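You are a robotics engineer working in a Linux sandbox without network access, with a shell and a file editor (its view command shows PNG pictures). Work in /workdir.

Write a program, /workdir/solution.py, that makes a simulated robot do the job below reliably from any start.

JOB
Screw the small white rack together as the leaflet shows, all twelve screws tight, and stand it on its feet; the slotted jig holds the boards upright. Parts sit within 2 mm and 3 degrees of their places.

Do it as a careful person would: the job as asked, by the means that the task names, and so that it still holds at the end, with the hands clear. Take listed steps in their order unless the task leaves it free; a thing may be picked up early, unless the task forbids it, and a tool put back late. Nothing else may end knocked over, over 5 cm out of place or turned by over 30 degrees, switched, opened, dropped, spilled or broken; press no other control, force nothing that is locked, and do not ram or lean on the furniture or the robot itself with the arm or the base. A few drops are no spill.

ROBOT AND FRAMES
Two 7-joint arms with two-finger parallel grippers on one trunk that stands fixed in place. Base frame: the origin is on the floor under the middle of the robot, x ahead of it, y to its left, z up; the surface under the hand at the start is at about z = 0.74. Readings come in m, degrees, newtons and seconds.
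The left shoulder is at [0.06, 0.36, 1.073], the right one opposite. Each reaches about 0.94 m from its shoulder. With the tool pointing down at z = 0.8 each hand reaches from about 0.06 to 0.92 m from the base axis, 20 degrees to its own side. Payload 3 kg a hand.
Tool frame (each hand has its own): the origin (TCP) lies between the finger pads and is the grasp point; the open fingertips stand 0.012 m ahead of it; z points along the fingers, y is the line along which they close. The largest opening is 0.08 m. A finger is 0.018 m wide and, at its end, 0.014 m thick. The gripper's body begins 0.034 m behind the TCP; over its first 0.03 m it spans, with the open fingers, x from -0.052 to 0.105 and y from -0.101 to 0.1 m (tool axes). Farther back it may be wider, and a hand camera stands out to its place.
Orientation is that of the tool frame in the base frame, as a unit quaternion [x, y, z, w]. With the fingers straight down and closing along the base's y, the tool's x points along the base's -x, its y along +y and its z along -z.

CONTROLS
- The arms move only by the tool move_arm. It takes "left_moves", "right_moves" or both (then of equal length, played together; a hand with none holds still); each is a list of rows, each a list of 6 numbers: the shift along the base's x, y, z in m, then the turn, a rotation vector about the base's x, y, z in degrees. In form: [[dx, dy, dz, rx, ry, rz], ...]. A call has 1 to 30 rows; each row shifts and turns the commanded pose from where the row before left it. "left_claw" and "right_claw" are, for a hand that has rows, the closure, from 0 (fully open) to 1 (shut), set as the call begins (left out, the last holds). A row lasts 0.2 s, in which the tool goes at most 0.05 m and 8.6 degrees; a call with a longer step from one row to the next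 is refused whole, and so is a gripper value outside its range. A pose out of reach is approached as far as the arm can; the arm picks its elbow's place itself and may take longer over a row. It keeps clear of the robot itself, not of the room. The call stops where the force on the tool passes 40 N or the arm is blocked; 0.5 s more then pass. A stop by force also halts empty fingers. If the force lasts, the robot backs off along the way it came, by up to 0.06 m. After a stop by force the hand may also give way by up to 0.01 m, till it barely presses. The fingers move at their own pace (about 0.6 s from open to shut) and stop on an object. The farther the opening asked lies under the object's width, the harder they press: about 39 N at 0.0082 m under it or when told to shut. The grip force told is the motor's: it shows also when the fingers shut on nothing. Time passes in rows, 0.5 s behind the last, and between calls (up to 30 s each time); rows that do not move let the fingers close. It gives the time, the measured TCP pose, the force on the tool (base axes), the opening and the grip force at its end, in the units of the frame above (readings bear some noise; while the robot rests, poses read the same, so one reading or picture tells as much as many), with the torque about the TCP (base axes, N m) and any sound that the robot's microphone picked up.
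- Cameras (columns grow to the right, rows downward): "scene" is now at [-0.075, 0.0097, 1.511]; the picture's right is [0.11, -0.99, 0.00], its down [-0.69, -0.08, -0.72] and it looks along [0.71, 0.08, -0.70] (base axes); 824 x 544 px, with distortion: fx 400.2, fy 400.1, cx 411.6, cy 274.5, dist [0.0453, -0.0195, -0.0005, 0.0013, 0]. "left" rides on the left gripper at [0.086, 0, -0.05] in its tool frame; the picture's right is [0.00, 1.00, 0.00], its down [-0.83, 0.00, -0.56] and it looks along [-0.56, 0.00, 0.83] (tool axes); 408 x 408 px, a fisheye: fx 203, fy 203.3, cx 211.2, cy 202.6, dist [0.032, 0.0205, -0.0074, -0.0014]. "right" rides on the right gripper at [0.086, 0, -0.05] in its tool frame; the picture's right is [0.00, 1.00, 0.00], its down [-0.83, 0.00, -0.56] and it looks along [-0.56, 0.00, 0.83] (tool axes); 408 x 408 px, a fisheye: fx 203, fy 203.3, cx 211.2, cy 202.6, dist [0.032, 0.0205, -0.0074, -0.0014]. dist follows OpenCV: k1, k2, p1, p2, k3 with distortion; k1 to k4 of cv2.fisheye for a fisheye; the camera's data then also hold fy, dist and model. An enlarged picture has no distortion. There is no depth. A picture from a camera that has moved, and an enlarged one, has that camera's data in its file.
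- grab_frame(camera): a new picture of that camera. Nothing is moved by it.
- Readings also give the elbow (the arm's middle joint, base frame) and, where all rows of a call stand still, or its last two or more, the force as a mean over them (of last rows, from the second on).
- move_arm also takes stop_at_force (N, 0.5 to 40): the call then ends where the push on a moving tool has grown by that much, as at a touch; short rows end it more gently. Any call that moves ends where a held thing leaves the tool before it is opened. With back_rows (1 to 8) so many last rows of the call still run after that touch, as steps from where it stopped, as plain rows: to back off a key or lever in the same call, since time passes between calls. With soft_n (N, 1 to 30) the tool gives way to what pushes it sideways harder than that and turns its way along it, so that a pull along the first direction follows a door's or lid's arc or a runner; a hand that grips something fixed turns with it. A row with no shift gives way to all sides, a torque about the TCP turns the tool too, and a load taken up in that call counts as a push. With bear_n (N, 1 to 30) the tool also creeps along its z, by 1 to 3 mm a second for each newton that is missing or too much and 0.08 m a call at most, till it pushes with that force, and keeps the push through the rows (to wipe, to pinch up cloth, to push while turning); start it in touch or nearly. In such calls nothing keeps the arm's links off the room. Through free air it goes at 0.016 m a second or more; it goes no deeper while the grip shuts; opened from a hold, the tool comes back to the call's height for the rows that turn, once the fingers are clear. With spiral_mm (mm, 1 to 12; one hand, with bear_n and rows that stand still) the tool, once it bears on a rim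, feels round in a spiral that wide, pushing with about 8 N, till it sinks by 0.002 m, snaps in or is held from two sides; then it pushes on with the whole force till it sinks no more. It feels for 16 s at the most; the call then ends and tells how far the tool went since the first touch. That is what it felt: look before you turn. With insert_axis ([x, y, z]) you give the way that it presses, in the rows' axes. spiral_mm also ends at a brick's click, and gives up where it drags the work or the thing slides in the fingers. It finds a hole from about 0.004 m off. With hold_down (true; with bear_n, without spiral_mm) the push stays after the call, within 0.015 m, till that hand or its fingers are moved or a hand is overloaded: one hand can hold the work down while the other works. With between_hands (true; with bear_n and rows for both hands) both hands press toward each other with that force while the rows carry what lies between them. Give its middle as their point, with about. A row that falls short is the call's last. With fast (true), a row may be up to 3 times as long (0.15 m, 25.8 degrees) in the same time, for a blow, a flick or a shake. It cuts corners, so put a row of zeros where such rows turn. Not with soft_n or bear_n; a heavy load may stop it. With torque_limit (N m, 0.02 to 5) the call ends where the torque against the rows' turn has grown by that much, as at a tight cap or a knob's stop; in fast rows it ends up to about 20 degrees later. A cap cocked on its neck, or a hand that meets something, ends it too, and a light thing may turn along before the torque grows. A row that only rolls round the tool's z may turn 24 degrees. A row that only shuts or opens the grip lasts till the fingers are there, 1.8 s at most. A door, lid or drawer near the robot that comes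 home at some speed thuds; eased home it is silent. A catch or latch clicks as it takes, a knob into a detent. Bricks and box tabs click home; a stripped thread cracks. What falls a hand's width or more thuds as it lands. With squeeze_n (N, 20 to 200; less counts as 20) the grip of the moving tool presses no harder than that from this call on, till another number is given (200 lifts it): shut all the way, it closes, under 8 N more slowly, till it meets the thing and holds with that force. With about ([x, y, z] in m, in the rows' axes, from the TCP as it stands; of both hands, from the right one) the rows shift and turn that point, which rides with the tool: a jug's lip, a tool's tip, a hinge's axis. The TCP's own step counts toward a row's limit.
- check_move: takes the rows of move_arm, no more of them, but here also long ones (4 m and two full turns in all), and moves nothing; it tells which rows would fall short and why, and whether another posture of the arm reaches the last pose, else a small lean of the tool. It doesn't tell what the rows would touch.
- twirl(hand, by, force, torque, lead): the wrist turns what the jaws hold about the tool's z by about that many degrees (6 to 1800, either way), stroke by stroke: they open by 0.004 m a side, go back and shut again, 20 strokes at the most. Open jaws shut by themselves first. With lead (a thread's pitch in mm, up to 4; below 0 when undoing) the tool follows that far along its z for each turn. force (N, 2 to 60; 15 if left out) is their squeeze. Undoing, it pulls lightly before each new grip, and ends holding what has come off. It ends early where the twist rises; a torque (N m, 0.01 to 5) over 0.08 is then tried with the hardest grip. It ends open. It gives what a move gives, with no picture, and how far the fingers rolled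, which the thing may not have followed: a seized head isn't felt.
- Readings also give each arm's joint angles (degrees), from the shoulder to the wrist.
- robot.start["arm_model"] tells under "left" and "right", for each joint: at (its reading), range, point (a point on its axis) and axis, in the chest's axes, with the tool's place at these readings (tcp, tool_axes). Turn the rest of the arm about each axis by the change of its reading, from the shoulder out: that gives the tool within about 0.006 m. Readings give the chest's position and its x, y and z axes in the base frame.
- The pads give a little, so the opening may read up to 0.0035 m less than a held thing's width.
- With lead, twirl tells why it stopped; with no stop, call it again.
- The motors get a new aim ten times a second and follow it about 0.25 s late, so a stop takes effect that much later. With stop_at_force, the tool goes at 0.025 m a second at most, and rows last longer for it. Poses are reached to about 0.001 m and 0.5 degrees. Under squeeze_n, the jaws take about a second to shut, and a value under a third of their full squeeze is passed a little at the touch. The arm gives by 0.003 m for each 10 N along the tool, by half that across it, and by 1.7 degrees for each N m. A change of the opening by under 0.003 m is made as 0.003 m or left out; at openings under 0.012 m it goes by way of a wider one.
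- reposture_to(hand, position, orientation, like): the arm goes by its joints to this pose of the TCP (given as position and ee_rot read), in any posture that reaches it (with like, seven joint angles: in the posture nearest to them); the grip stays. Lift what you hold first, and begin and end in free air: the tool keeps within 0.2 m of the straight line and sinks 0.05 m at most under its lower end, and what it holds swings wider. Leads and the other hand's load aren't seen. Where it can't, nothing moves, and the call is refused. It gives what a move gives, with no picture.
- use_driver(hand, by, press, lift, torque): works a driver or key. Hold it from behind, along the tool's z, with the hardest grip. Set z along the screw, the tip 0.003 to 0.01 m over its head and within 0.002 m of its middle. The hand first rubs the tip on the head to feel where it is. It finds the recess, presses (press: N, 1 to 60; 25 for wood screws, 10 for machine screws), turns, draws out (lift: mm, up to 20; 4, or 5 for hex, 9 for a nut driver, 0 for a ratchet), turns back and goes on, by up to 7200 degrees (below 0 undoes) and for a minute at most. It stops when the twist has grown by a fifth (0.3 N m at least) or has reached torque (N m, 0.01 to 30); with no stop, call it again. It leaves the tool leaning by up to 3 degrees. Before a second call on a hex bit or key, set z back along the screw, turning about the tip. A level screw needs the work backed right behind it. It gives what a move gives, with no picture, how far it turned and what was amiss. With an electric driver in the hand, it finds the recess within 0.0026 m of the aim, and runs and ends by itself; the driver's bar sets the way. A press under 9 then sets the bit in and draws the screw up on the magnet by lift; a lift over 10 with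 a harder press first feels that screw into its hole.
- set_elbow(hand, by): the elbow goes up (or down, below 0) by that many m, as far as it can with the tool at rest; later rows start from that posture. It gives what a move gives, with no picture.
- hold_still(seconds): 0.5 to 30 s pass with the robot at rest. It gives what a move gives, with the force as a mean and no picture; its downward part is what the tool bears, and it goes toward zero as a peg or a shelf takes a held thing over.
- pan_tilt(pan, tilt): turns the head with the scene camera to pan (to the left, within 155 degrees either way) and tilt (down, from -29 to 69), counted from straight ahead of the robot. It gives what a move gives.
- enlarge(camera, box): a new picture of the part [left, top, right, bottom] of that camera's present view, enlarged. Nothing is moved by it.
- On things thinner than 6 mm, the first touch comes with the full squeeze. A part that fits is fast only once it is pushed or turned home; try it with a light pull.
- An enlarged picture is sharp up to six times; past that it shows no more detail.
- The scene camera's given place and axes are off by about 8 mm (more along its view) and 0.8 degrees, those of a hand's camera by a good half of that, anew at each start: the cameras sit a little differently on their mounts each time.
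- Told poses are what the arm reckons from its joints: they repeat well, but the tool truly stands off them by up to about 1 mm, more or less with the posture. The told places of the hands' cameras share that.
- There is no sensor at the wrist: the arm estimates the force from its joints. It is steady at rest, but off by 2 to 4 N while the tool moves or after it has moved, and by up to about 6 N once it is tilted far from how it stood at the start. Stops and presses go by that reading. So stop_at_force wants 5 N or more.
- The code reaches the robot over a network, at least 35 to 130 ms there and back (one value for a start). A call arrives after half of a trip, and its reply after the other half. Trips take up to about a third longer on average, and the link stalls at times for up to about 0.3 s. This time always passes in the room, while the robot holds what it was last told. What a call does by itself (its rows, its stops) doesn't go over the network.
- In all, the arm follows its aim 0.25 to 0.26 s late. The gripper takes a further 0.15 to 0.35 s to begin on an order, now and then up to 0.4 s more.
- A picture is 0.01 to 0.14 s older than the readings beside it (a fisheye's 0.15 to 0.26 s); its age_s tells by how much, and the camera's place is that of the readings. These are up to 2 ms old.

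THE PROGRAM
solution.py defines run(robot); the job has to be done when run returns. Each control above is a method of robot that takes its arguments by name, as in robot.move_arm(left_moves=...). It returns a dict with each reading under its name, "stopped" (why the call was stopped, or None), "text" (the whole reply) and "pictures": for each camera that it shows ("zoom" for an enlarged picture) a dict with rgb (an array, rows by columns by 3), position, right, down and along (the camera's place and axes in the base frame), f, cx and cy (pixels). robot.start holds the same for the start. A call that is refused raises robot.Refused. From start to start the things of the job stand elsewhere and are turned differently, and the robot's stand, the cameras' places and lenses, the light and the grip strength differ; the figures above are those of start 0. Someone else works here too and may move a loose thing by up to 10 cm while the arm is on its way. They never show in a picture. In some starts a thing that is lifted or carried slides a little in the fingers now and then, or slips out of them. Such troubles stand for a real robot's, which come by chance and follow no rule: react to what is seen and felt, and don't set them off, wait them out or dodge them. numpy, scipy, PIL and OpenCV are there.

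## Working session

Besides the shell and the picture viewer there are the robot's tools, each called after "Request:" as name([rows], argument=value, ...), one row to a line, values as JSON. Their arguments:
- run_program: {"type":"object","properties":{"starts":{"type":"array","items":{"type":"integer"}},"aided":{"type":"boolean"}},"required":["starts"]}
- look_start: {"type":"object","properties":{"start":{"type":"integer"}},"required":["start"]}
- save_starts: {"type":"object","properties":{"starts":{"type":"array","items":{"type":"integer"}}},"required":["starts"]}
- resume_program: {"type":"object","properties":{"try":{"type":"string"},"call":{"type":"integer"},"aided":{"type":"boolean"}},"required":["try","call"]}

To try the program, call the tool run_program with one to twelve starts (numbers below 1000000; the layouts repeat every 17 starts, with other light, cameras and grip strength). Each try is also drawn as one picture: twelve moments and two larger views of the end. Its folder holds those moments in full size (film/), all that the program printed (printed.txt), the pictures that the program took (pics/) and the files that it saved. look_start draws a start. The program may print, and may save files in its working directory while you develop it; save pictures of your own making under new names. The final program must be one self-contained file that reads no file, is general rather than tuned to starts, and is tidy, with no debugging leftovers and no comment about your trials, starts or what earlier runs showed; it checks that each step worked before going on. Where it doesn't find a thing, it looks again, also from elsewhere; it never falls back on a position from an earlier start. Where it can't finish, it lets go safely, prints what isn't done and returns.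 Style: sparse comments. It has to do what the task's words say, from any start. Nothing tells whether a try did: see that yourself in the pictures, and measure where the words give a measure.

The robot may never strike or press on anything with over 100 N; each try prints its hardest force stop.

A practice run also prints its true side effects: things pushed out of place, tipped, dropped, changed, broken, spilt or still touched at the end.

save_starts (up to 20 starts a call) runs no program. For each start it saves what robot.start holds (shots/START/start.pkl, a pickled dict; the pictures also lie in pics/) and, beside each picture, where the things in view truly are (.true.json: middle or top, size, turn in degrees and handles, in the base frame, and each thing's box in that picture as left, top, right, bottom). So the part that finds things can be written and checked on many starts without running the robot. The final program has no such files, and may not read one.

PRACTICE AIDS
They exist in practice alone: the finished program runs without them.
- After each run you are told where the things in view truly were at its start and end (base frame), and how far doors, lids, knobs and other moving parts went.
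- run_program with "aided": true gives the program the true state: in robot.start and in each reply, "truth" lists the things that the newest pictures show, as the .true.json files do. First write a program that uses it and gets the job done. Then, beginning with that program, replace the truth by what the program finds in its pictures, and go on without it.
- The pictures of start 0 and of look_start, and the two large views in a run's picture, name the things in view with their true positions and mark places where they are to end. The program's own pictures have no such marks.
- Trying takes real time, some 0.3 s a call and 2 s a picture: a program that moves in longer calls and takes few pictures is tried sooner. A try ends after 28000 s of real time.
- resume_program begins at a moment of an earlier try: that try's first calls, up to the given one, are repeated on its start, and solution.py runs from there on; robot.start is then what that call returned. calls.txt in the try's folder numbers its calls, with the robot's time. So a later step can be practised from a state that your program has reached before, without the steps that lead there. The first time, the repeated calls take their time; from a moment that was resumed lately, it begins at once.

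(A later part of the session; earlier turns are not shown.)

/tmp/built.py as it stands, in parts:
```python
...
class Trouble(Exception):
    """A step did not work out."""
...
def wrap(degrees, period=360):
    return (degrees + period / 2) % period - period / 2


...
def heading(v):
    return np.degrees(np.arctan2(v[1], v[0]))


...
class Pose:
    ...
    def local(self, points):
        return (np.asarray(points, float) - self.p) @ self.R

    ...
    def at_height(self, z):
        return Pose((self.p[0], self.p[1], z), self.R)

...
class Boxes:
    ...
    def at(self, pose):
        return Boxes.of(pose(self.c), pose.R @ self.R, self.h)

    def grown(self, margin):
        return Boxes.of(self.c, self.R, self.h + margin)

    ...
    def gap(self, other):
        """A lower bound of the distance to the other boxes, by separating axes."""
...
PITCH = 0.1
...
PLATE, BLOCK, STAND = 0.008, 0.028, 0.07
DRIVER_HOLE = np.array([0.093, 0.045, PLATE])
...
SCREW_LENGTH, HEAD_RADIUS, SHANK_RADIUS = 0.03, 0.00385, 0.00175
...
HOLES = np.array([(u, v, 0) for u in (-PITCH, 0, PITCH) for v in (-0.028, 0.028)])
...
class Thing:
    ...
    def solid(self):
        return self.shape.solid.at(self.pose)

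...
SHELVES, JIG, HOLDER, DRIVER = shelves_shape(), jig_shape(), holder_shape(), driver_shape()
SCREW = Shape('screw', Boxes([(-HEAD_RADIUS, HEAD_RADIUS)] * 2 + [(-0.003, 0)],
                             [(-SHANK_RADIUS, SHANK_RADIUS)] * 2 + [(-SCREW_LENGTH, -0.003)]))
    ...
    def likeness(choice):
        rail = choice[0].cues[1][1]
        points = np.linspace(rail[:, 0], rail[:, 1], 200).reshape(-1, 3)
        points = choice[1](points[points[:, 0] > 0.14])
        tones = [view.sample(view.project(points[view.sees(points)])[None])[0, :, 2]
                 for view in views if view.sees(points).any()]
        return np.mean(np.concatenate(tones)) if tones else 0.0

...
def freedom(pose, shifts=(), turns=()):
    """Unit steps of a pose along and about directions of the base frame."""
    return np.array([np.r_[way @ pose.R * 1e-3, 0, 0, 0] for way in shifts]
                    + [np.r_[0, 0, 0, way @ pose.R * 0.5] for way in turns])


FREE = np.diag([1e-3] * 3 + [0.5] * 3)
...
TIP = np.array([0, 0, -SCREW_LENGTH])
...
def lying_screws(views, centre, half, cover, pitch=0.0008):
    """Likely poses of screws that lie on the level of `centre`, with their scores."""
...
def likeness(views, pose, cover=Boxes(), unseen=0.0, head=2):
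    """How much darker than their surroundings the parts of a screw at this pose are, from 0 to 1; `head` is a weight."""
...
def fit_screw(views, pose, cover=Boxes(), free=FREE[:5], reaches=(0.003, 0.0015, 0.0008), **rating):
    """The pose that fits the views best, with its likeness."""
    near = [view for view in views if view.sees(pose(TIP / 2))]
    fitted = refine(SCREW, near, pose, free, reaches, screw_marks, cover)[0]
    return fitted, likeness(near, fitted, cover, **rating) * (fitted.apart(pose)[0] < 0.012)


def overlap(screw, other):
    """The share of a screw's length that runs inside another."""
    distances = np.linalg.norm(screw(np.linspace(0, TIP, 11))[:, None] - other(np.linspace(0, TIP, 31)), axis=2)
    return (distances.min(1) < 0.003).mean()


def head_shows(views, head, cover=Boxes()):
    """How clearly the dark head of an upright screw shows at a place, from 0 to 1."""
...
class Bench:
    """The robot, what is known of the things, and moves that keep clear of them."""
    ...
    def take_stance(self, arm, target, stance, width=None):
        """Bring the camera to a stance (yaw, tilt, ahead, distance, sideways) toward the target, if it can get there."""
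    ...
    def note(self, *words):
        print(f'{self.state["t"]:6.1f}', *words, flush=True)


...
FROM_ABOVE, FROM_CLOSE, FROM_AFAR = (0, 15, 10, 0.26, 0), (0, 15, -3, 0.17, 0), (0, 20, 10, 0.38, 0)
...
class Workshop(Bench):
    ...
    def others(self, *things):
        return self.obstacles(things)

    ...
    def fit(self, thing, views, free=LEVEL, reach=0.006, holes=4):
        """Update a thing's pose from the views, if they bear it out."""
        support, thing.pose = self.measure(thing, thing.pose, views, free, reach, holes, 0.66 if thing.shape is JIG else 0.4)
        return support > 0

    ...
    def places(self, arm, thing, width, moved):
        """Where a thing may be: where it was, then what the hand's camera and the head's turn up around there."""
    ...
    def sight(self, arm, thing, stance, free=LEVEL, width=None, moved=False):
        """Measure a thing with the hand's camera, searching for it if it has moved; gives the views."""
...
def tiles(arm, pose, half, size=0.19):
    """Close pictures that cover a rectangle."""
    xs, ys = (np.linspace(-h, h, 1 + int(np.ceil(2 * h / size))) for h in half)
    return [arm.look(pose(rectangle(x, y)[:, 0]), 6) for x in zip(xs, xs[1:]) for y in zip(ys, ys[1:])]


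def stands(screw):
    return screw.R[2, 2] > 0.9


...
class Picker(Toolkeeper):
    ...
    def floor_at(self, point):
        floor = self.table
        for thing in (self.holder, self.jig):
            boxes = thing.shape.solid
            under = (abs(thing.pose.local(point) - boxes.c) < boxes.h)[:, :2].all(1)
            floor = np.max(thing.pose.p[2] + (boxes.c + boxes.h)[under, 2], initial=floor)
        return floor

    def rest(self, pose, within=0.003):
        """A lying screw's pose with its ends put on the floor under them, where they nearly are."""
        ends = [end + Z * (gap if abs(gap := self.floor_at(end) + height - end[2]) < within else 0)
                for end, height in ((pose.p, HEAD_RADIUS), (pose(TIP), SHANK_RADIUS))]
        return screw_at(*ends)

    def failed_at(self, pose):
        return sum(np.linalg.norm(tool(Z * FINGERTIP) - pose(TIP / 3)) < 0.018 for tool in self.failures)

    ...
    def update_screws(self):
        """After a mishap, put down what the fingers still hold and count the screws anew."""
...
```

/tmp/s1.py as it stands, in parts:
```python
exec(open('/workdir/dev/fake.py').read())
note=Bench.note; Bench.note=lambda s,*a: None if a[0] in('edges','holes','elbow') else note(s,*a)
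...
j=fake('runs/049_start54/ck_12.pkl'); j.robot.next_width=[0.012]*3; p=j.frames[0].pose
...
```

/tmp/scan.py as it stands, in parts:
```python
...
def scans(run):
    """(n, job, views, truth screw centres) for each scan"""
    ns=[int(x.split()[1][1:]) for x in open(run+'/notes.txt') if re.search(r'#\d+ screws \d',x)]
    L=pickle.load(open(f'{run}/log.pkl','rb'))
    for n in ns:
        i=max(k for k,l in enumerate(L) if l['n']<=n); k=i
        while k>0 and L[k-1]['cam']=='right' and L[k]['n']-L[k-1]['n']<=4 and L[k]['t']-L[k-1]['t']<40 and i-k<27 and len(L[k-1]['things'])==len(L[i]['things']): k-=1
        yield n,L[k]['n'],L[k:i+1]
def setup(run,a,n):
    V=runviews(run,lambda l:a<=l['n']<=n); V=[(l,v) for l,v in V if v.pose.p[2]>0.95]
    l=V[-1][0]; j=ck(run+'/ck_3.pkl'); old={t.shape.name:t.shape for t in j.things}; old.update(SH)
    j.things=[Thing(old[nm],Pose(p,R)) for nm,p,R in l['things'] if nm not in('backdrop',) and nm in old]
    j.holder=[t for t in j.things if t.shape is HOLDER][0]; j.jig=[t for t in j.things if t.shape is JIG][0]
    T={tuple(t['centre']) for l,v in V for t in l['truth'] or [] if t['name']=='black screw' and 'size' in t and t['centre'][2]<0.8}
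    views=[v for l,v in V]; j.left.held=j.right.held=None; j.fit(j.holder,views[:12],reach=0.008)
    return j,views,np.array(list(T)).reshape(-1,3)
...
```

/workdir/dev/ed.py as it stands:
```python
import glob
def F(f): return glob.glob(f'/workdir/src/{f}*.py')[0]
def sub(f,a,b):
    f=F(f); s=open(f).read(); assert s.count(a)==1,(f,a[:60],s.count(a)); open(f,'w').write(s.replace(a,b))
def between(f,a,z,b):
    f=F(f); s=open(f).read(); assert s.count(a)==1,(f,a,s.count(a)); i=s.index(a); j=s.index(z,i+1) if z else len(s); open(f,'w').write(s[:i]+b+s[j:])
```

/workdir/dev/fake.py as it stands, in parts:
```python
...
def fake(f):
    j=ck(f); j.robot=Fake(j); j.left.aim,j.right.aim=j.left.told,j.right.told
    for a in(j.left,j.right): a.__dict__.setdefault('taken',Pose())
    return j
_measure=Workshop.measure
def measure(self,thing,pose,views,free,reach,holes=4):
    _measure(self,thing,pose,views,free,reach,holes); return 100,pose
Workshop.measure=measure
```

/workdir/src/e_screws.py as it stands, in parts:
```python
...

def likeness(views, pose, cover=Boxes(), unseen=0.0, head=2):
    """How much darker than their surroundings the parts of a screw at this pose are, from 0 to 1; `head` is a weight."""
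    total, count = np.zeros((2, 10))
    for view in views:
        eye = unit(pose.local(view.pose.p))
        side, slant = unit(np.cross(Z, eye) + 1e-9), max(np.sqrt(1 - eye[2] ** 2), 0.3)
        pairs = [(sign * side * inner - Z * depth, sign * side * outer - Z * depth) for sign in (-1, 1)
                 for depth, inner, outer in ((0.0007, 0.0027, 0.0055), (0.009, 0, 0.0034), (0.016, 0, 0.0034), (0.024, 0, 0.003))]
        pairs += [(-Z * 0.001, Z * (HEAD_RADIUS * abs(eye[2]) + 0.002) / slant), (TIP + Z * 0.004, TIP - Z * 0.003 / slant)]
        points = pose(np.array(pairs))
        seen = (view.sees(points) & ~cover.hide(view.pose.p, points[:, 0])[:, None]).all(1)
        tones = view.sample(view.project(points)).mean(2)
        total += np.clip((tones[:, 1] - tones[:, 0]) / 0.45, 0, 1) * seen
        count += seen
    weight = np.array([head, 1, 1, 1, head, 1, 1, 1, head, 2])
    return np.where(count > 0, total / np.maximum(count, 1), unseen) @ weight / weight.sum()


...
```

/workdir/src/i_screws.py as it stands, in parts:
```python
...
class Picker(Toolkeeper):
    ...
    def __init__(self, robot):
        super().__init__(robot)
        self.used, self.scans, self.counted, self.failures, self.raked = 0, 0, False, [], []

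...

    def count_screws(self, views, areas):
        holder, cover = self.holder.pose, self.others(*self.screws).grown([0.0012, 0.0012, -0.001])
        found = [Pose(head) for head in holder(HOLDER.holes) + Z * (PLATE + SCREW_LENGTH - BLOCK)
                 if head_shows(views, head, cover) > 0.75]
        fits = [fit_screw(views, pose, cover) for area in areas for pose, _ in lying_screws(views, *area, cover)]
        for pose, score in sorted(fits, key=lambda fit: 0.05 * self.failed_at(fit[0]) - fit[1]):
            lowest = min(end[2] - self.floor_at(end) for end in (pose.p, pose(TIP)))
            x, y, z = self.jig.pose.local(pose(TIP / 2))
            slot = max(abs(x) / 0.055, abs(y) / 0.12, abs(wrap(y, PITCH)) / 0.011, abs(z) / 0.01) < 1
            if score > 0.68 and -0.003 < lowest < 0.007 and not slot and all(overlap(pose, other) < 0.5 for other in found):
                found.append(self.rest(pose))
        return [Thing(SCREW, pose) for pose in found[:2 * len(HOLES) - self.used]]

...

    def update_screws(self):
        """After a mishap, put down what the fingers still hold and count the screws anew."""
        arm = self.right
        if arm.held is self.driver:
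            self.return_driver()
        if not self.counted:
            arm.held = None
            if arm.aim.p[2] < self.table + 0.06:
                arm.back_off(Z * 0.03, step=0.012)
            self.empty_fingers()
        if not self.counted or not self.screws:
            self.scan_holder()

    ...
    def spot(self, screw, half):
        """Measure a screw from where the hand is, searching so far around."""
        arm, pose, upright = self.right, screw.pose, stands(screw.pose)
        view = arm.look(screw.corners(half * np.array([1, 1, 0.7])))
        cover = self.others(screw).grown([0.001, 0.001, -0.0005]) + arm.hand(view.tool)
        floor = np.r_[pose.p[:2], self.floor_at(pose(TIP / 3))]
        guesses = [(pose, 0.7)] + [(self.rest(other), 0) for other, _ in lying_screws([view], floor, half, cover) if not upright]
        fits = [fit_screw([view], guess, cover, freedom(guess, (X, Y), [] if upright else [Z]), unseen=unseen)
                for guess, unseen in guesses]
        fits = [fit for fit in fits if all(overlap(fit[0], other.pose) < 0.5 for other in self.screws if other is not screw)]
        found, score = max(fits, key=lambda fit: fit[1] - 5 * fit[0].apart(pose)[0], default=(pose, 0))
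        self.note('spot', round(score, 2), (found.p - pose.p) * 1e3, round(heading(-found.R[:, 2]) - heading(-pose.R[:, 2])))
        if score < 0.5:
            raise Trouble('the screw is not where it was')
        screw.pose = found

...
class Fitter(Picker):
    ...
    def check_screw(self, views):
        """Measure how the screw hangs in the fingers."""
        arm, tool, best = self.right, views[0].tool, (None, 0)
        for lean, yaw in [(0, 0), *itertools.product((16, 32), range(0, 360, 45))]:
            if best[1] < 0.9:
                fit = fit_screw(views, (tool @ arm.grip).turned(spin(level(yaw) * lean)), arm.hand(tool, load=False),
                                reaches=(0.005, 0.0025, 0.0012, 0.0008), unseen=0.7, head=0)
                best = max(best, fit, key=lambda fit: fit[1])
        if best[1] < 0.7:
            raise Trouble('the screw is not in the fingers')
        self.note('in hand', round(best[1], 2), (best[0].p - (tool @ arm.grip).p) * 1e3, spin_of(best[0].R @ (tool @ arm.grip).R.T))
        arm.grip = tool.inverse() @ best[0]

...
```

```bash
cd /workdir; cat > /tmp/ed1.py <<'E'
exec(open('/workdir/dev/ed.py').read())
sub('e_s','''unseen=0.0, head=2):
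    """How much darker than their surroundings the parts of a screw at this pose are, from 0 to 1; `head` is a weight."""''',
'''unseen=0.0, rim=2, crown=2):
    """How much darker than their surroundings the parts of a screw at this pose are, from 0 to 1.

    Hidden parts count as `unseen`; `rim` and `crown` are the weights of the head's sides and of its top."""''')
sub('e_s','[head, 1, 1, 1, head, 1, 1, 1, head, 2]','[rim, 1, 1, 1, rim, 1, 1, 1, crown, 2]')
sub('i_s','unseen=0.7, head=0)','unseen=0.7, rim=0, crown=0)')
sub('i_s',"self.used, self.scans, self.counted, self.failures, self.raked = 0, 0, False, [], []",
"self.used, self.scans, self.counted = 0, 0, False\n        self.failures, self.mirages, self.raked = [], [], []")
between('i_s','    def count_screws(self, views, areas):','    def update_screws(self):','''    def judge(self, views, guess, cover):
        """The pose of a screw that may lie near the guess, and how likely it is one; a real one rests on something."""
        flat, best = self.rest(guess), (guess, 0)
        for start, free, less in ((flat, freedom(flat, (X, Y), [Z]), 0), (guess, FREE[:5], 0.035)):
            if best[1] < 0.93:
                pose, score = fit_screw(views, start, cover, free, crown=4)
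                lift = min(end[2] - radius - self.floor_at(end) for end, radius in ((pose.p, HEAD_RADIUS), (pose(TIP), SHANK_RADIUS)))
                amiss = max(0, lift - 0.002, -0.003 - lift) + max(0, -0.0015 - SCREW.solid.at(pose).gap(self.holder.solid))
                best = max(best, (pose, score - less - 45 * amiss), key=lambda fit: fit[1])
        x, y, z = self.jig.pose.local(best[0](TIP / 2))
        in_slot = max(abs(x) / 0.055, abs(y) / 0.12, abs(wrap(y, PITCH)) / 0.011, abs(z) / 0.01) < 1
        return best[0], best[1] - in_slot - 0.1 * sum(overlap(best[0], mirage) > 0.3 for mirage in self.mirages)

    def count_screws(self, views, areas):
        """The screws that the views show, as (pose, how likely), no more than are left."""
        holder, cover = self.holder.pose, self.others(*self.screws).grown([0.0012, 0.0012, -0.001])
        found = [(Pose(head), 1) for head in holder(HOLDER.holes) + Z * (PLATE + SCREW_LENGTH - BLOCK)
                 if head_shows(views, head, cover) > 0.75]
        guesses = [screw.pose for screw in self.screws if not stands(screw.pose)]
        guesses += [pose for area in areas for pose, _ in lying_screws(views, *area, cover)]
        fits = [self.judge(views, guess, cover) for guess in guesses if likeness(views, guess, cover) > 0.3]
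        for pose, score in sorted(fits, key=lambda fit: 0.03 * self.failed_at(fit[0]) - fit[1]):
            if score > 0.72 and all(overlap(pose, other) < 0.5 for other, _ in found):
                found.append((self.rest(pose), score))
        return found[:2 * len(HOLES) - self.used]

    def scan_holder(self):
        """Find the holder and the screws that are not in the rack yet, each time from somewhat other places."""
        arm, holder, views = self.right, self.holder, []
        shift, self.scans = (0, 0.03, -0.03)[self.scans % 3], self.scans + 1
        for ahead, sideways in ((-0.14, 0.13), (0.03, 0.16), (0.04, 0.03), (0.01, -0.15), (-0.14, -0.13)):
            if self.take_stance(arm, holder.pose([ahead + shift, sideways - shift, 0]), (0, 15, -1, 0.31, 0)):
                views += tiles(arm, holder.pose @ Pose(-X * 0.025), (0.19, 0.18))
        if not self.fit(holder, views, reach=0.008):
            self.sight(arm, holder, FROM_ABOVE)
            raise Trouble('the screw holder is not where it was')
        self.hand_driver.pose, self.driver.pose = holder.pose, holder.pose @ Pose(DRIVER_HOLE)
        areas = [(holder.pose([-0.04, 0, 0]), (0.2, 0.24)), *((holder.pose(Z * height), (0.15, 0.1)) for height in (PLATE, BLOCK))]
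        found = self.count_screws(views, areas)
        if sum(score > 0.78 for _, score in found) < 2 * len(HOLES) - self.used:
            middle = self.work_place.at_height(self.table) + X * 0.05
            for ahead, sideways in itertools.product((-0.1, 0.12), (-0.15, 0.12)):
                if self.take_stance(arm, middle([ahead, sideways + shift, 0]), (0, 15, -1, 0.42, 0)):
                    views += tiles(arm, middle + [ahead + 0.05, sideways, 0], (0.15, 0.18))
            found = self.count_screws(views, areas + [(middle.p, (0.17, 0.3)), (self.jig.pose.p, (0.07, 0.14))])
        self.things = [thing for thing in self.things if thing.shape is not SCREW] + [Thing(SCREW, pose) for pose, _ in found]
        self.note('screws', len(found), [(*holder.pose.local(p.p).round(3), round(heading(-p.R[:, 2])), round(s, 2)) for p, s in found])
        self.counted, self.mirages = True, self.mirages if found else []

''')
sub('i_s','''        if score < 0.5:
            raise Trouble('the screw is not where it was')''','''        if score < 0.5:
            self.mirages.append(pose)
            raise Trouble('the screw is not where it was')''')
E
python3 /tmp/ed1.py
cat > /tmp/scan7.py <<'E'
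import sys,os
sys.argv=sys.argv[:1]
exec(open('/tmp/scan.py').read())
half_=int(os.environ['H']); R=P=M=0
for run in sorted(glob.glob('/workdir/runs/050_*'))[half_::2]:
  S=list(scans(run))
  for n,a,_ in S[:1]+S[1::2][:3]:
    try: j,views,T=setup(run,a,n)
    except Exception as e: print(run,n,e); continue
    t0=time.process_time(); j.mirages=[]; j.used=0; holder=j.holder
    areas = [(holder.pose([-0.04, 0, 0]), (0.2, 0.24)), *((holder.pose(Z * height), (0.15, 0.1)) for height in (PLATE, BLOCK))]
    found=j.count_screws(views,areas); out=[]
    for p,s in found:
        d=np.linalg.norm(T-p(TIP/2),axis=1).min() if len(T) else 1
        R+=d<0.006; P+=d>=0.006
        if d>=0.006 or s<0.8: out.append(f"{'REAL' if d<0.006 else 'phan'} {s:.2f} {holder.pose.local(p.p).round(3)}")
    for c in T:
        l=holder.pose.local(c)
        if abs(l[:2]).max()<0.24 and all(np.linalg.norm(c-p(TIP/2))>0.006 for p,_ in found): M+=1; out.append(f'MISS {l.round(3)}')
    print(run[-2:],n,len(views),len(found),round(time.process_time()-t0,1),out,flush=True)
print(R,P,M)
E
(H=0 OMP_NUM_THREADS=1 python3 /tmp/scan7.py > /tmp/o0.txt 2>&1 &  H=1 OMP_NUM_THREADS=1 python3 /tmp/scan7.py > /tmp/o1.txt 2>&1; wait); cat /tmp/o0.txt /tmp/o1.txt
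```

```text
51 117 12 12 12.0 []
51 262 12 12 10.0 []
51 1021 20 5 16.0 []
51 1136 12 4 10.3 []
53 115 12 12 11.4 []
53 232 24 12 17.4 []
53 376 24 12 19.4 []
53 575 12 12 11.8 []
57 120 12 12 11.5 []
57 166 24 12 17.5 []
59 123 12 11 11.4 ['REAL 0.75 [-0.17   0.023  0.006]', 'MISS [-0.145 -0.108  0.004]']
59 258 28 12 22.4 []
59 359 28 12 21.7 []
59 736 12 7 11.5 []
63 118 12 12 12.5 []
63 239 12 12 12.3 []
65 118 12 12 12.9 []
65 248 12 12 12.9 []
195 0 1
52 114 12 12 12.5 []
52 213 12 12 12.4 []
52 350 12 12 13.1 []
52 1139 12 2 10.0 []
55 119 12 12 12.6 []
55 248 28 12 22.7 []
55 596 28 9 21.8 []
55 1181 28 0 17.9 []
58 121 12 12 11.3 []
58 272 24 12 18.6 []
58 1087 12 4 10.4 ['phan 0.79 [-0.091 -0.095  0.012]', 'REAL 0.75 [-0.134  0.111  0.005]', 'MISS [-0.095 -0.096  0.004]']
58 1254 24 1 16.4 ['MISS [-0.094 -0.097  0.004]']
60 124 12 12 11.6 ['REAL 0.75 [-0.153 -0.109  0.004]']
60 260 24 11 19.8 ['MISS [-0.139 -0.105  0.004]']
64 114 12 12 12.4 []
64 190 12 12 14.2 []
146 1 3
```

```bash
cd /workdir; python3 - <<'E'
s=open('dev/fake.py').read()
s=s.replace("def measure(self,thing,pose,views,free,reach,holes=4):\n    _measure(self,thing,pose,views,free,reach,holes)","def measure(self,thing,pose,views,free,reach,*a,**k):\n    _measure(self,thing,pose,views,free,reach,*a,**k)")
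s=s.replace("    return j\n","    for k,v in dict(offered=False,mirages=[],frame_moved=False).items(): j.__dict__.setdefault(k,v)\n    return j\n")
open('dev/fake.py','w').write(s)
E
time python3 /tmp/s1.py 2>&1 | tail -40; cat src/h_parts.py
```

```text
jig
Traceback (most recent call last):
  File "/tmp/s1.py", line 3, in <module>
    print('jig'); j=fake('runs/049_start58/ck_4.pkl'); j.fetch_jig(); print(j.jig.pose.p,j.state['t'])
                                                       ~~~~~~~~~~~^^
  File "/tmp/built.py", line 1448, in fetch_jig
    raise Trouble('the jig does not slide')
Trouble: the jig does not slide


# ---------------------------------------------------------------- frames, jig and boards

def frame_grips():
    """Tool poses on a lying frame with the width they meet, the best first."""
    places = [(0, 0, 90, 0.016), (0.04, 0.0555, 0, THICK), (0.04, -0.0555, 0, THICK)]
    for (u, v, yaw, width), tilt, side, roll in itertools.product(places, (10, 25, 35), (0, 180), (0, 180)):
        R = attitude(yaw + side, tilt, roll)
        yield Pose((u, v, reach_down(R) - 0.0105), R), width


BOARD_GRIP = Pose((-0.01, 0, BOARD_WIDTH / 2 - 0.013), attitude(0, 10))
UPRIGHT = spin(Y * 90) @ spin(X * 180)
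CORNER = np.array([BOARD_LENGTH / 2, 0, BOARD_WIDTH / 2])
BOARD_SIDES = Shape('board', BOARD.solid, edges=BOARD.edges[BOARD.edges[:, :2, 0].max(1) > 0])
DOWN = dict(insert_axis=[0, 0, -1], feel=True)


def slot_offset(view, rim, pitch=0.0001):
    """How far to the side of its expected place on the rim a slot shows."""
    tones = view.plan(grid(rim, (0.0025, 0.015), pitch)).mean(axis=(1, 2))
    steps = np.gradient(cv2.GaussianBlur(tones[None], (0, 0), 2.5)[0])
    width = round(SLOT_RIM / pitch)
    match = np.sqrt(np.maximum(-steps[:-width], 0) * np.maximum(steps[width:], 0))
    return (match.argmax() - (len(match) - 1) / 2) * pitch if match.max() > 0.015 else 0.0


def board_slide(view, board, pitch=0.0002):
    """How far along a held board its bare upper end shows from its expected place; 0 where that is unclear."""
    tones = view.plan(grid(board @ Pose(CORNER * [-1, 0, 1]), (0.02, 0.004), pitch)).mean(0)
    steps = np.convolve(tones[:, 0] - tones[:, 2], np.repeat([-0.1, 0.1], 10), 'valid')[:-20]
    end = steps.argmax()
    return (end + 9.5) * pitch - 0.02 if steps[end] > 0.12 and np.ptp(tones[end + 15:].mean(1)) < 0.3 else 0.0


class Joiner(Workshop):
    """Handles the frames, the jig and the boards."""

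    def choose(self, arm, thing, grips, goals):
        """A grip that serves both where the thing is and at one of the goals."""
        boxes = self.others(thing)
        for sway, (grip, width), goal in itertools.product((0.035, 0.015, 0), grips, goals):
            if all(self.room(arm, [pose @ grip + Z * 0.04, pose @ grip], boxes, width + 0.014, sway=sway) > 0.001
                   for pose in (thing.pose, goal)):
                return grip, width, goal
        raise Trouble(f'no grip on the {thing.shape.name} is within reach')

    def grasp(self, arm, thing, grip, width, hover=0.04, free=LEVEL):
        """Hover over the grip, look once more, go down and shut the fingers."""
        self.travel(arm, thing.pose @ grip + Z * hover, width=width + 0.014, rest=2)
        before = thing.pose
        if not self.fit(thing, self.glance(arm, thing), free) or before.apart(thing.pose)[0] > 0.01:
            raise Trouble(f'the {thing.shape.name} is not where it was')
        goal = thing.pose @ grip
        arm.move(goal + Z * 0.014, step=0.02)
        arm.move(goal, step=0.005, stop_at_force=12)
        arm.take(thing, width)

    def set_down(self, arm, goal, width, hover=0.03):
        tool = arm.carrying(goal)
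        self.travel(arm, tool + Z * hover)
        arm.move(tool + Z * 0.008, step=0.015)
        arm.move(tool - Z * 0.002, step=0.003, feel=True, stop_at_force=8)
        arm.release(width)
        arm.back_off(Z * 0.04)

    def inspect_frame(self, frame):
        """Measure a frame and see which way its round corner lies."""
        self.sight(self.left, frame, FROM_ABOVE, FREE)
        self.take_stance(self.left, frame.pose.p - X * 0.12 * abs(frame.pose.R[0, 0]), FROM_ABOVE)
        ends = [self.left.look(frame.pose(rectangle((u - 0.05, u + 0.05), (-0.08, 0.08))[:, 0])) for u in (-0.145, 0.145)]
        frame.shape, frame.pose = identify_frame(ends, frame.pose)

    def clear_work_place(self):
        """Lay the first frame on the second."""
        arm, (first, second) = self.left, self.frames
        if not arm.held:
            for frame in (second, first):
                self.inspect_frame(frame)
            if first.shape is second.shape:
                raise Trouble('the frames do not look like a pair')
            goals = [second.pose @ Pose((0.02, 0, THICK), spin(Z * turn)) @ Pose(-X * 0.02) for turn in (0, 180)]
            grip, width, self.pile = self.choose(arm, first, frame_grips(), goals)
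            self.grasp(arm, first, grip, width)
        arm.move(arm.aim + Z * 0.03, step=0.015)
        self.set_down(arm, self.pile, arm.width + 0.014)
        self.park(arm)

    def drag_jig(self, goal):
        """Drag the jig with the open fingertips on its top."""
        arm, jig = self.left, self.jig
        for tilt, back, yaw in ((15, 0.01, 0), (22, 0.01, 0), (30, 0.01, 0), (30, 0.025, -15), (38, 0.035, -20)):
            R = attitude(yaw, tilt)
            grip = Pose((-back, 0, reach_down(R)), R)
            poses = [jig.pose @ grip + Z * 0.025, jig.pose @ grip, *(jig.pose @ grip).toward(goal @ grip, 0.03, 5)]
            if self.room(arm, poses, self.others(jig), OPEN) > 0.002:
                break
        else:
            raise Trouble('the jig is out of reach')
        self.travel(arm, poses[0])
        arm.raise_elbow()
        arm.move(poses[1], step=0.008)
        arm.move(rest=4, bear_n=27, **DOWN)
        arm.move(poses[-1], step=0.008, turn=1.5, bear_n=27, **DOWN)
        arm.back_off(Z * 0.04)

    def fetch_jig(self):
        jig, goal = self.jig, self.work_place
        for attempt in range(7):
            self.sight(self.left, jig, FROM_ABOVE, FLAT, OPEN, moved=self.jig_home is not None)
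            self.jig_home = self.jig_home or jig.pose
            distance, angle = jig.pose.apart(goal)
            if distance < 0.01 + 0.002 * attempt and angle < 4 + attempt:
                return self.park(self.left)
            # The arm gives and the fingers slip, so the hand goes a little farther than the jig is to.
            beyond = -np.sign(jig.pose.yaw) * min(abs(jig.pose.yaw), 2 + attempt)
            self.drag_jig(goal.turned(spin(Z * beyond)) + unit(goal.p - jig.pose.p) * 0.006)
            jig.pose = goal
        raise Trouble('the jig does not slide')

    def in_slot(self, slot):
        return self.jig.pose @ Pose((0, slot * PITCH, BOARD_LENGTH / 2 - SLOT_DEPTH), UPRIGHT)

    def entering(self, slot, ahead, depth, lean=0):
        """The tool pose with the held board's near corner so far from its place in the slot's mouth."""
        seat, axes = self.in_slot(slot), self.jig.pose.R
        return self.left.carrying(Pose.holding(CORNER, seat(CORNER) + axes @ [ahead, 0, SLOT_DEPTH - depth],
                                               spin(-axes[:, 1] * lean) @ seat.R))

    def check_board(self, turns):
        """Measure how the board sits in the fingers, in which it may have turned; gives the view of its lower end."""
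        arm, board = self.left, self.left.held
        views = [arm.look(board.pose(Boxes([span, (-0.012, 0.012), (0.04, 0.055)]).corners()))
                 for span in ((-0.09, -0.03), (0.03, 0.09))]
        tool = views[0].tool
        cover = self.others(board) + arm.hand(tool, load=False)
        free = np.vstack([FREE[[1, 2, 5]], np.r_[np.cross(arm.grip.inverse().p, Y) * np.radians(0.5), Y * 0.5]])
        pose, *_ = max((refine(BOARD_SIDES, views, tool @ Pose(R=spin(Y * turn)) @ arm.grip, free, cover=cover)
                        for turn in turns), key=lambda fit: fit[2])
        pose, share, _ = refine(BOARD_SIDES, views, pose @ Pose(X * board_slide(views[0], pose)), free, cover=cover)
        self.note('board in hand', round(share, 2), (tool @ arm.grip).local(pose.p) * 1e3, spin_of((tool @ arm.grip).R.T @ pose.R))
        if share > 0.4:
            board.pose, arm.grip = pose, tool.inverse() @ pose
        return views[1]

    def lead_in(self, slot, aside):
        """Put the board's near corner in, swing the board upright along the slot's end and push; tells whether it is in."""
        arm, jig = self.left, self.jig
        view = self.check_board((0, 7, -7))
        window = jig.pose.local(view.hit(view.project(arm.held.pose(CORNER)), jig.pose.p))[0] - 0.0035
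        offset = slot_offset(view, jig.pose @ Pose((window, slot * PITCH, 0)))
        self.note('slot', offset * 1e3, window)
        jig.pose += jig.pose.R[:, 1] * offset
        corner, before, start = arm.grip(CORNER), arm.grip, self.entering(slot, 0.006, -0.005, 8)
        arm.settle(start + jig.pose.R[:, 1] * aside, corner, 3)
        trim = start.inverse() @ arm.aim
        for path, step, force in (([(0.006, 0.007, 8)], 0.002, 8), ([(-0.001, 0.007, 8), (-0.002, 0.007, 0)], 0.002, 10),
                                  ([(-0.001, 0.015, 0), (0, SLOT_DEPTH + 0.006, 0)], 0.003, 10)):
            if arm.move(*(self.entering(slot, *place) @ trim for place in path), step=step, turn=1.2, about=corner,
                        feel=True, stop_at_force=force):
                break
        short = arm.told.p[2] - self.entering(slot, 0, SLOT_DEPTH).p[2]
        self.note('short', short * 1e3, path, arm.force, arm.reading('wrist_torque'))
        if SLOT_DEPTH / 2 > short > 0.004:
            arm.move(rest=5, bear_n=18, **DOWN)
            short = arm.told.p[2] - self.entering(slot, 0, SLOT_DEPTH).p[2]
        if short < 0.007:
            self.check_board((0, 7, -7, 15, -15))
            self.note('turned', before.apart(arm.grip))
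            if before.apart(arm.grip)[1] < 4:
                return True
        arm.back_off(Z * max(SLOT_DEPTH + 0.01 - short, 0.01), step=0.005)
        return False

    def insert_board(self, board, slot):
        arm = self.left
        if arm.held:
            self.travel(arm, arm.aim + [-0.05, 0.15, 0.15])
            self.sight(self.right, self.jig, FROM_ABOVE, FLAT)
            self.park(self.right)
        else:
            self.sight(arm, self.jig, FROM_ABOVE, FLAT, OPEN)
            self.sight(arm, board, FROM_ABOVE, FLAT)
            self.grasp(arm, board, BOARD_GRIP, THICK, free=FLAT)
            arm.move(arm.aim + Z * 0.045, step=0.015)
        for aside in (0, 0, -0.0012, 0.0012):
            self.travel(arm, self.entering(slot, 0.006, -0.02, 8), margin=0.004)
            arm.move(self.entering(slot, 0.006, -0.01, 8), step=0.004, rest=2, stop_at_force=10)
            if self.lead_in(slot, aside):
                break
        else:
            raise Trouble('the board does not go into its slot')
        arm.release(0.034)
        arm.back_off(self.jig.pose.R @ [-0.05, 0, 0.01], step=0.02)
        board.pose = self.in_slot(slot)

    def stand_boards(self):
        for board, slot in zip(self.boards, (-1, 0, 1)):
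            self.persist(self.insert_board, board, slot)
        self.shelves = Thing(SHELVES, self.jig.pose @ Pose.flat(0, 0, BOARD_LENGTH - SLOT_DEPTH, 90))
        self.things = [thing for thing in self.things if thing not in self.boards] + [self.shelves]

    def find_holes(self, thing):
        """Where the six holes of the standing boards or of a frame on them are, seen from close above."""
        views = self.sight(self.left, thing, FROM_CLOSE, FLAT, OPEN)
        places = thing.pose(HOLES)
        for k, place in enumerate(places):
            pixel = find_hole(views[k // 2], Pose(place), thing.shape.radius, 0.002)
            if pixel is not None:
                places[k] = views[k // 2].hit(pixel, place)
        self.note('holes at', (thing.pose.local(places) - HOLES)[:, :2].ravel() * 1e3)
        return places

    def lay_frame(self, frame):
        """Lay the frame on the boards with its holes over their pilot holes."""
        arm, shelves = self.left, self.shelves
        if arm.held:
            self.set_down(arm, self.pile, arm.width + 0.014)
        pilots = self.find_holes(shelves)
        goal = shelves.pose + Z * THICK
        grip, width, _ = self.choose(arm, frame, frame_grips(), [goal])
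        # The arm's small errors depend on its posture, so the boards are sighted from where the frame will be held.
        self.travel(arm, goal @ grip + Z * 0.01, rest=2)
        aim = refine(SHELVES, self.glance(arm, shelves), shelves.pose, FLAT, (0.004, 0.002), hole_marks)
        self.note('aim', aim[1:], (aim[0].p - shelves.pose.p) * 1e3, aim[0].yaw - shelves.pose.yaw)
        aim = aim[0] + Z * THICK
        self.sight(arm, frame, FROM_ABOVE, FREE)
        self.pile = frame.pose
        for attempt in range(3):
            self.grasp(arm, frame, grip, width, free=FREE)
            if attempt:
                arm.move(arm.aim + Z * 0.004, step=0.004, rest=2)
            else:
                arm.move(arm.aim + Z * 0.03, step=0.015)
                self.travel(arm, arm.carrying(aim) + Z * 0.02, rest=2)
            self.check_grip(arm)
            arm.move(arm.carrying(aim) + Z * 0.003, step=0.008, rest=2)
            arm.settle(arm.carrying(aim) + Z * 0.003, arm.grip.p, 3)
            arm.move(arm.aim - Z * 0.003, step=0.002, rest=1)
            arm.release(width + 0.012)
            arm.back_off(Z * 0.03, step=0.01)
            frame.pose = goal
            self.misses = (pilots - self.find_holes(frame)) * [1, 1, 0]
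            self.note('misses', self.misses[:, :2].ravel() * 1e3)
            if np.linalg.norm((goal(HOLES) - frame.pose(HOLES))[:, :2], axis=1).max() < 0.0011:
                break
        self.frame, self.loose, self.tight = frame, [], []
real	0m4.875s
user	0m4.663s
sys	0m0.179s
```

```bash
cd /workdir; python3 - <<'E'
s=open('/tmp/s1.py').read()
s=s.replace("print('jig');","locate=lambda shape,views,p,half,yaw=0,*a,**k:[(Pose.flat(*p,yaw),1.0)]\nprint('jig');")
open('/tmp/s1.py','w').write(s)
E
time python3 /tmp/s1.py 2>&1 | tail -60
cat > /tmp/s2.py <<'E'
exec(open('/workdir/dev/fake.py').read())
note=Bench.note; Bench.note=lambda s,*a: None if a[0] in('edges','holes','elbow') else note(s,*a)
# scan stances in all sorts of states
for f in sorted(glob.glob('runs/050_*/ck_3.pkl'))+sorted(glob.glob('runs/050_*/ck_8.pkl'))+sorted(glob.glob('runs/050_*/ck_11.pkl')):
    j=fake(f); st=[]; ts=j.take_stance
    def t(arm,target,stance,width=None): r=ts(arm,target,stance,width); st.append(int(r)); return r
    j.take_stance=t; t0=j.state['t']; j.count_screws=lambda v,a:[]
    try: j.scan_holder()
    except Trouble as e: print(e)
    print(f,st,round(j.state['t']-t0))
E
time python3 /tmp/s2.py 2>&1 | grep -v "screws 0"
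```

```text
    slot 0.0 -0.042328602673795186
    short -5.999999999999894 [(-0.001, 0.015, 0), (0, 0.038, 0)] [ 1.1 -0.5 -0.1] [-0.03, 0.3, -0.02]
    board in hand 0.0 [0. 0. 0.] [0. 0. 0.]
    turned (np.float64(0.0), np.float64(0.0))
726.7000000000005
held board
    reposture [  39.   31.   20.  106. -120.   73.  -43.]
    board in hand 0.0 [0. 0. 0.] [0. 0. 0.]
    slot 0.0 -0.04232860267379534
    short 32.74185970007293 [(0.006, 0.007, 8)] [ 1.1 -0.5 -0.1] [-0.03, 0.3, -0.02]
    reposture [  41.   45.   18.  102. -125.   78.  -35.]
    board in hand 0.0 [0. 0. 0.] [0. 0. 0.]
    slot 0.0 -0.04232860267379523
    short 32.74185970007293 [(0.006, 0.007, 8)] [ 1.1 -0.5 -0.1] [-0.03, 0.3, -0.02]
    reposture [  41.   45.   18.  102. -125.   78.  -35.]
    board in hand 0.0 [0. 0. 0.] [0. 0. 0.]
    slot 0.0 -0.04232860267379523
    short 32.74185970007293 [(0.006, 0.007, 8)] [ 1.1 -0.5 -0.1] [-0.03, 0.3, -0.02]
    reposture [  41.   45.   18.  102. -125.   78.  -35.]
    board in hand 0.0 [0. 0. 0.] [0. 0. 0.]
    slot 0.0 -0.04232860267379523
    short 32.74185970007293 [(0.006, 0.007, 8)] [ 1.1 -0.5 -0.1] [-0.03, 0.3, -0.02]
    the board does not go into its slot; trying again
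    reposture [  27.    7.   24.  137. -122.   69.  -32.]
    reposture [-24. -26.   0. 147.   0.  59. -24.]
    reposture [  42.   40.   17.  104. -122.   76.  -37.]
    board in hand 0.0 [0. 0. 0.] [0. 0. 0.]
    slot 0.0 -0.04232860267379522
    short -6.000000000000005 [(-0.001, 0.015, 0), (0, 0.038, 0)] [ 1.1 -0.5 -0.1] [-0.03, 0.3, -0.02]
    board in hand 0.0 [0. 0. 0.] [0. 0. 0.]
    turned (np.float64(0.0), np.float64(0.0))
fingers
gauge
    bit [3. 0. 0.]
    bit [ 1.173  -0.0041 -2.2857]
    down None [-0.  0. -2.] [0.2 2.5 0.2]
rack
    reposture [  40.   21.   19.  132. -120.   81.  -28.]
    rack 1.0 100 [0. 0. 0.] 0.0
    reposture [39. 14. -1. 94. -6. 58. 22.]
    reposture [  40.   21.   19.  132. -120.   81.  -28.]
    rack 1.0 100 [0. 0. 0.] 0.0
    pushed [-0.005 -0.     0.   ] [ 1.  -1.8 -2. ]
    lifted [ 1.  -1.8 -2. ] [-0.01, 0.14, 0.07]
    above [ 1.  -1.8 -2. ] [-0.01, 0.14, 0.07]
    turned [ 1.  -1.8 -2. ] [-0.01, 0.14, 0.07] [  54.7138   27.708    -7.2001  121.8611 -126.4076   67.9106 -202.    
    down None [ 0. -0. -2.] [ 1.  -1.8 -2. ]
['second frame', 'jig', 'holder', 'driver', 'hand driver', 'insert', 'backdrop', 'backdrop', 'screw', 'screw', 'screw', 'screw', 'screw', 'screw', 'first frame', 'boards']
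    reposture [  35.   17.   23.  136. -122.   81.  -27.]
    rack 1.0 100 [0. 0. 0.] 0.0
(np.float64(0.0009521761986040104), np.float64(0.020509031884039984))
    reposture [35. 11.  2. 98. -6. 58. 22.]
    reposture [  35.   17.   23.  136. -122.   81.  -27.]
    rack 1.0 100 [0. 0. 0.] 0.0
    above [ 0.7 -1.6 -1.6] [-0.04, 0.2, 0.01]
    turned [ 0.7 -1.6 -1.6] [-0.04, 0.2, 0.01] [  27.3443   34.6048   24.4839  115.3346 -132.4348   77.6744   57.    
    down None [ 0.  0. -2.] [ 0.7 -1.6 -1.6]
    reposture [-24. -28.   0. 143.   0.  66. -24.]
    standing 1.0 100 [0. 0. 0.]
['jig', 'holder', 'driver', 'hand driver', 'insert', 'backdrop', 'backdrop', 'rack']
runs/050_start51/ck_3.pkl [1, 1, 1, 1, 1, 1, 1, 1, 1] 19
runs/050_start52/ck_3.pkl [1, 1, 1, 1, 1, 1, 1, 1, 1] 18
runs/050_start53/ck_3.pkl [1, 1, 1, 1, 1, 1, 1, 1, 1] 19
runs/050_start55/ck_3.pkl [1, 1, 1, 1, 1, 1, 1, 1, 1] 19
runs/050_start57/ck_3.pkl [1, 1, 1, 1, 1, 1, 1, 1, 1] 19
runs/050_start58/ck_3.pkl [1, 1, 1, 1, 1, 1, 1, 1, 1] 18
runs/050_start59/ck_3.pkl [1, 1, 1, 1, 1, 1, 1, 1, 1] 18
runs/050_start60/ck_3.pkl [1, 1, 1, 1, 1, 1, 1, 1, 1] 19
runs/050_start63/ck_3.pkl [1, 1, 1, 1, 1, 1, 1, 1, 1] 18
runs/050_start64/ck_3.pkl [1, 1, 1, 1, 1, 1, 1, 1, 1] 18
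runs/050_start65/ck_3.pkl [1, 1, 1, 1, 1, 1, 1, 1, 1] 18
no clear way for the right hand
runs/050_start51/ck_8.pkl [1, 0] 3
runs/050_start52/ck_8.pkl [1, 0, 1, 1, 1, 1, 0, 0, 0] 13
no clear way for the right hand
runs/050_start53/ck_8.pkl [1, 0] 3
runs/050_start55/ck_8.pkl [1, 0, 1, 1, 1, 1, 0, 0, 0] 12
runs/050_start57/ck_8.pkl [1, 0, 1, 1, 1, 1, 0, 0, 0] 11
no clear way for the right hand
runs/050_start58/ck_8.pkl [1, 0] 2
runs/050_start59/ck_8.pkl [1, 0, 0, 1, 1, 1, 0, 0, 0] 9
no clear way for the right hand
runs/050_start60/ck_8.pkl [1, 0] 3
runs/050_start65/ck_8.pkl [1, 0, 1, 1, 1, 1, 0, 0, 0] 10
no clear way for the right hand
runs/050_start51/ck_11.pkl [1, 0] 3
runs/050_start52/ck_11.pkl [1, 0, 1, 1, 1, 1, 0, 0, 0] 11
runs/050_start53/ck_11.pkl [1, 0, 1, 1, 1, 1, 0, 0, 0] 11
runs/050_start55/ck_11.pkl [1, 0, 1, 1, 1, 1, 0, 0, 0] 11
runs/050_start57/ck_11.pkl [1, 0, 1, 1, 1, 1, 0, 0, 0] 11
runs/050_start58/ck_11.pkl [1, 0, 1, 1, 1, 1, 0, 0, 0] 11
runs/050_start60/ck_11.pkl [1, 0, 1, 1, 1, 1, 0, 0, 0] 11
no clear way for the right hand
runs/050_start65/ck_11.pkl [1, 0] 2
real	0m7.246s
user	0m6.879s
sys	0m0.179s

real	0m35.934s
user	0m33.030s
sys	0m2.340s
```

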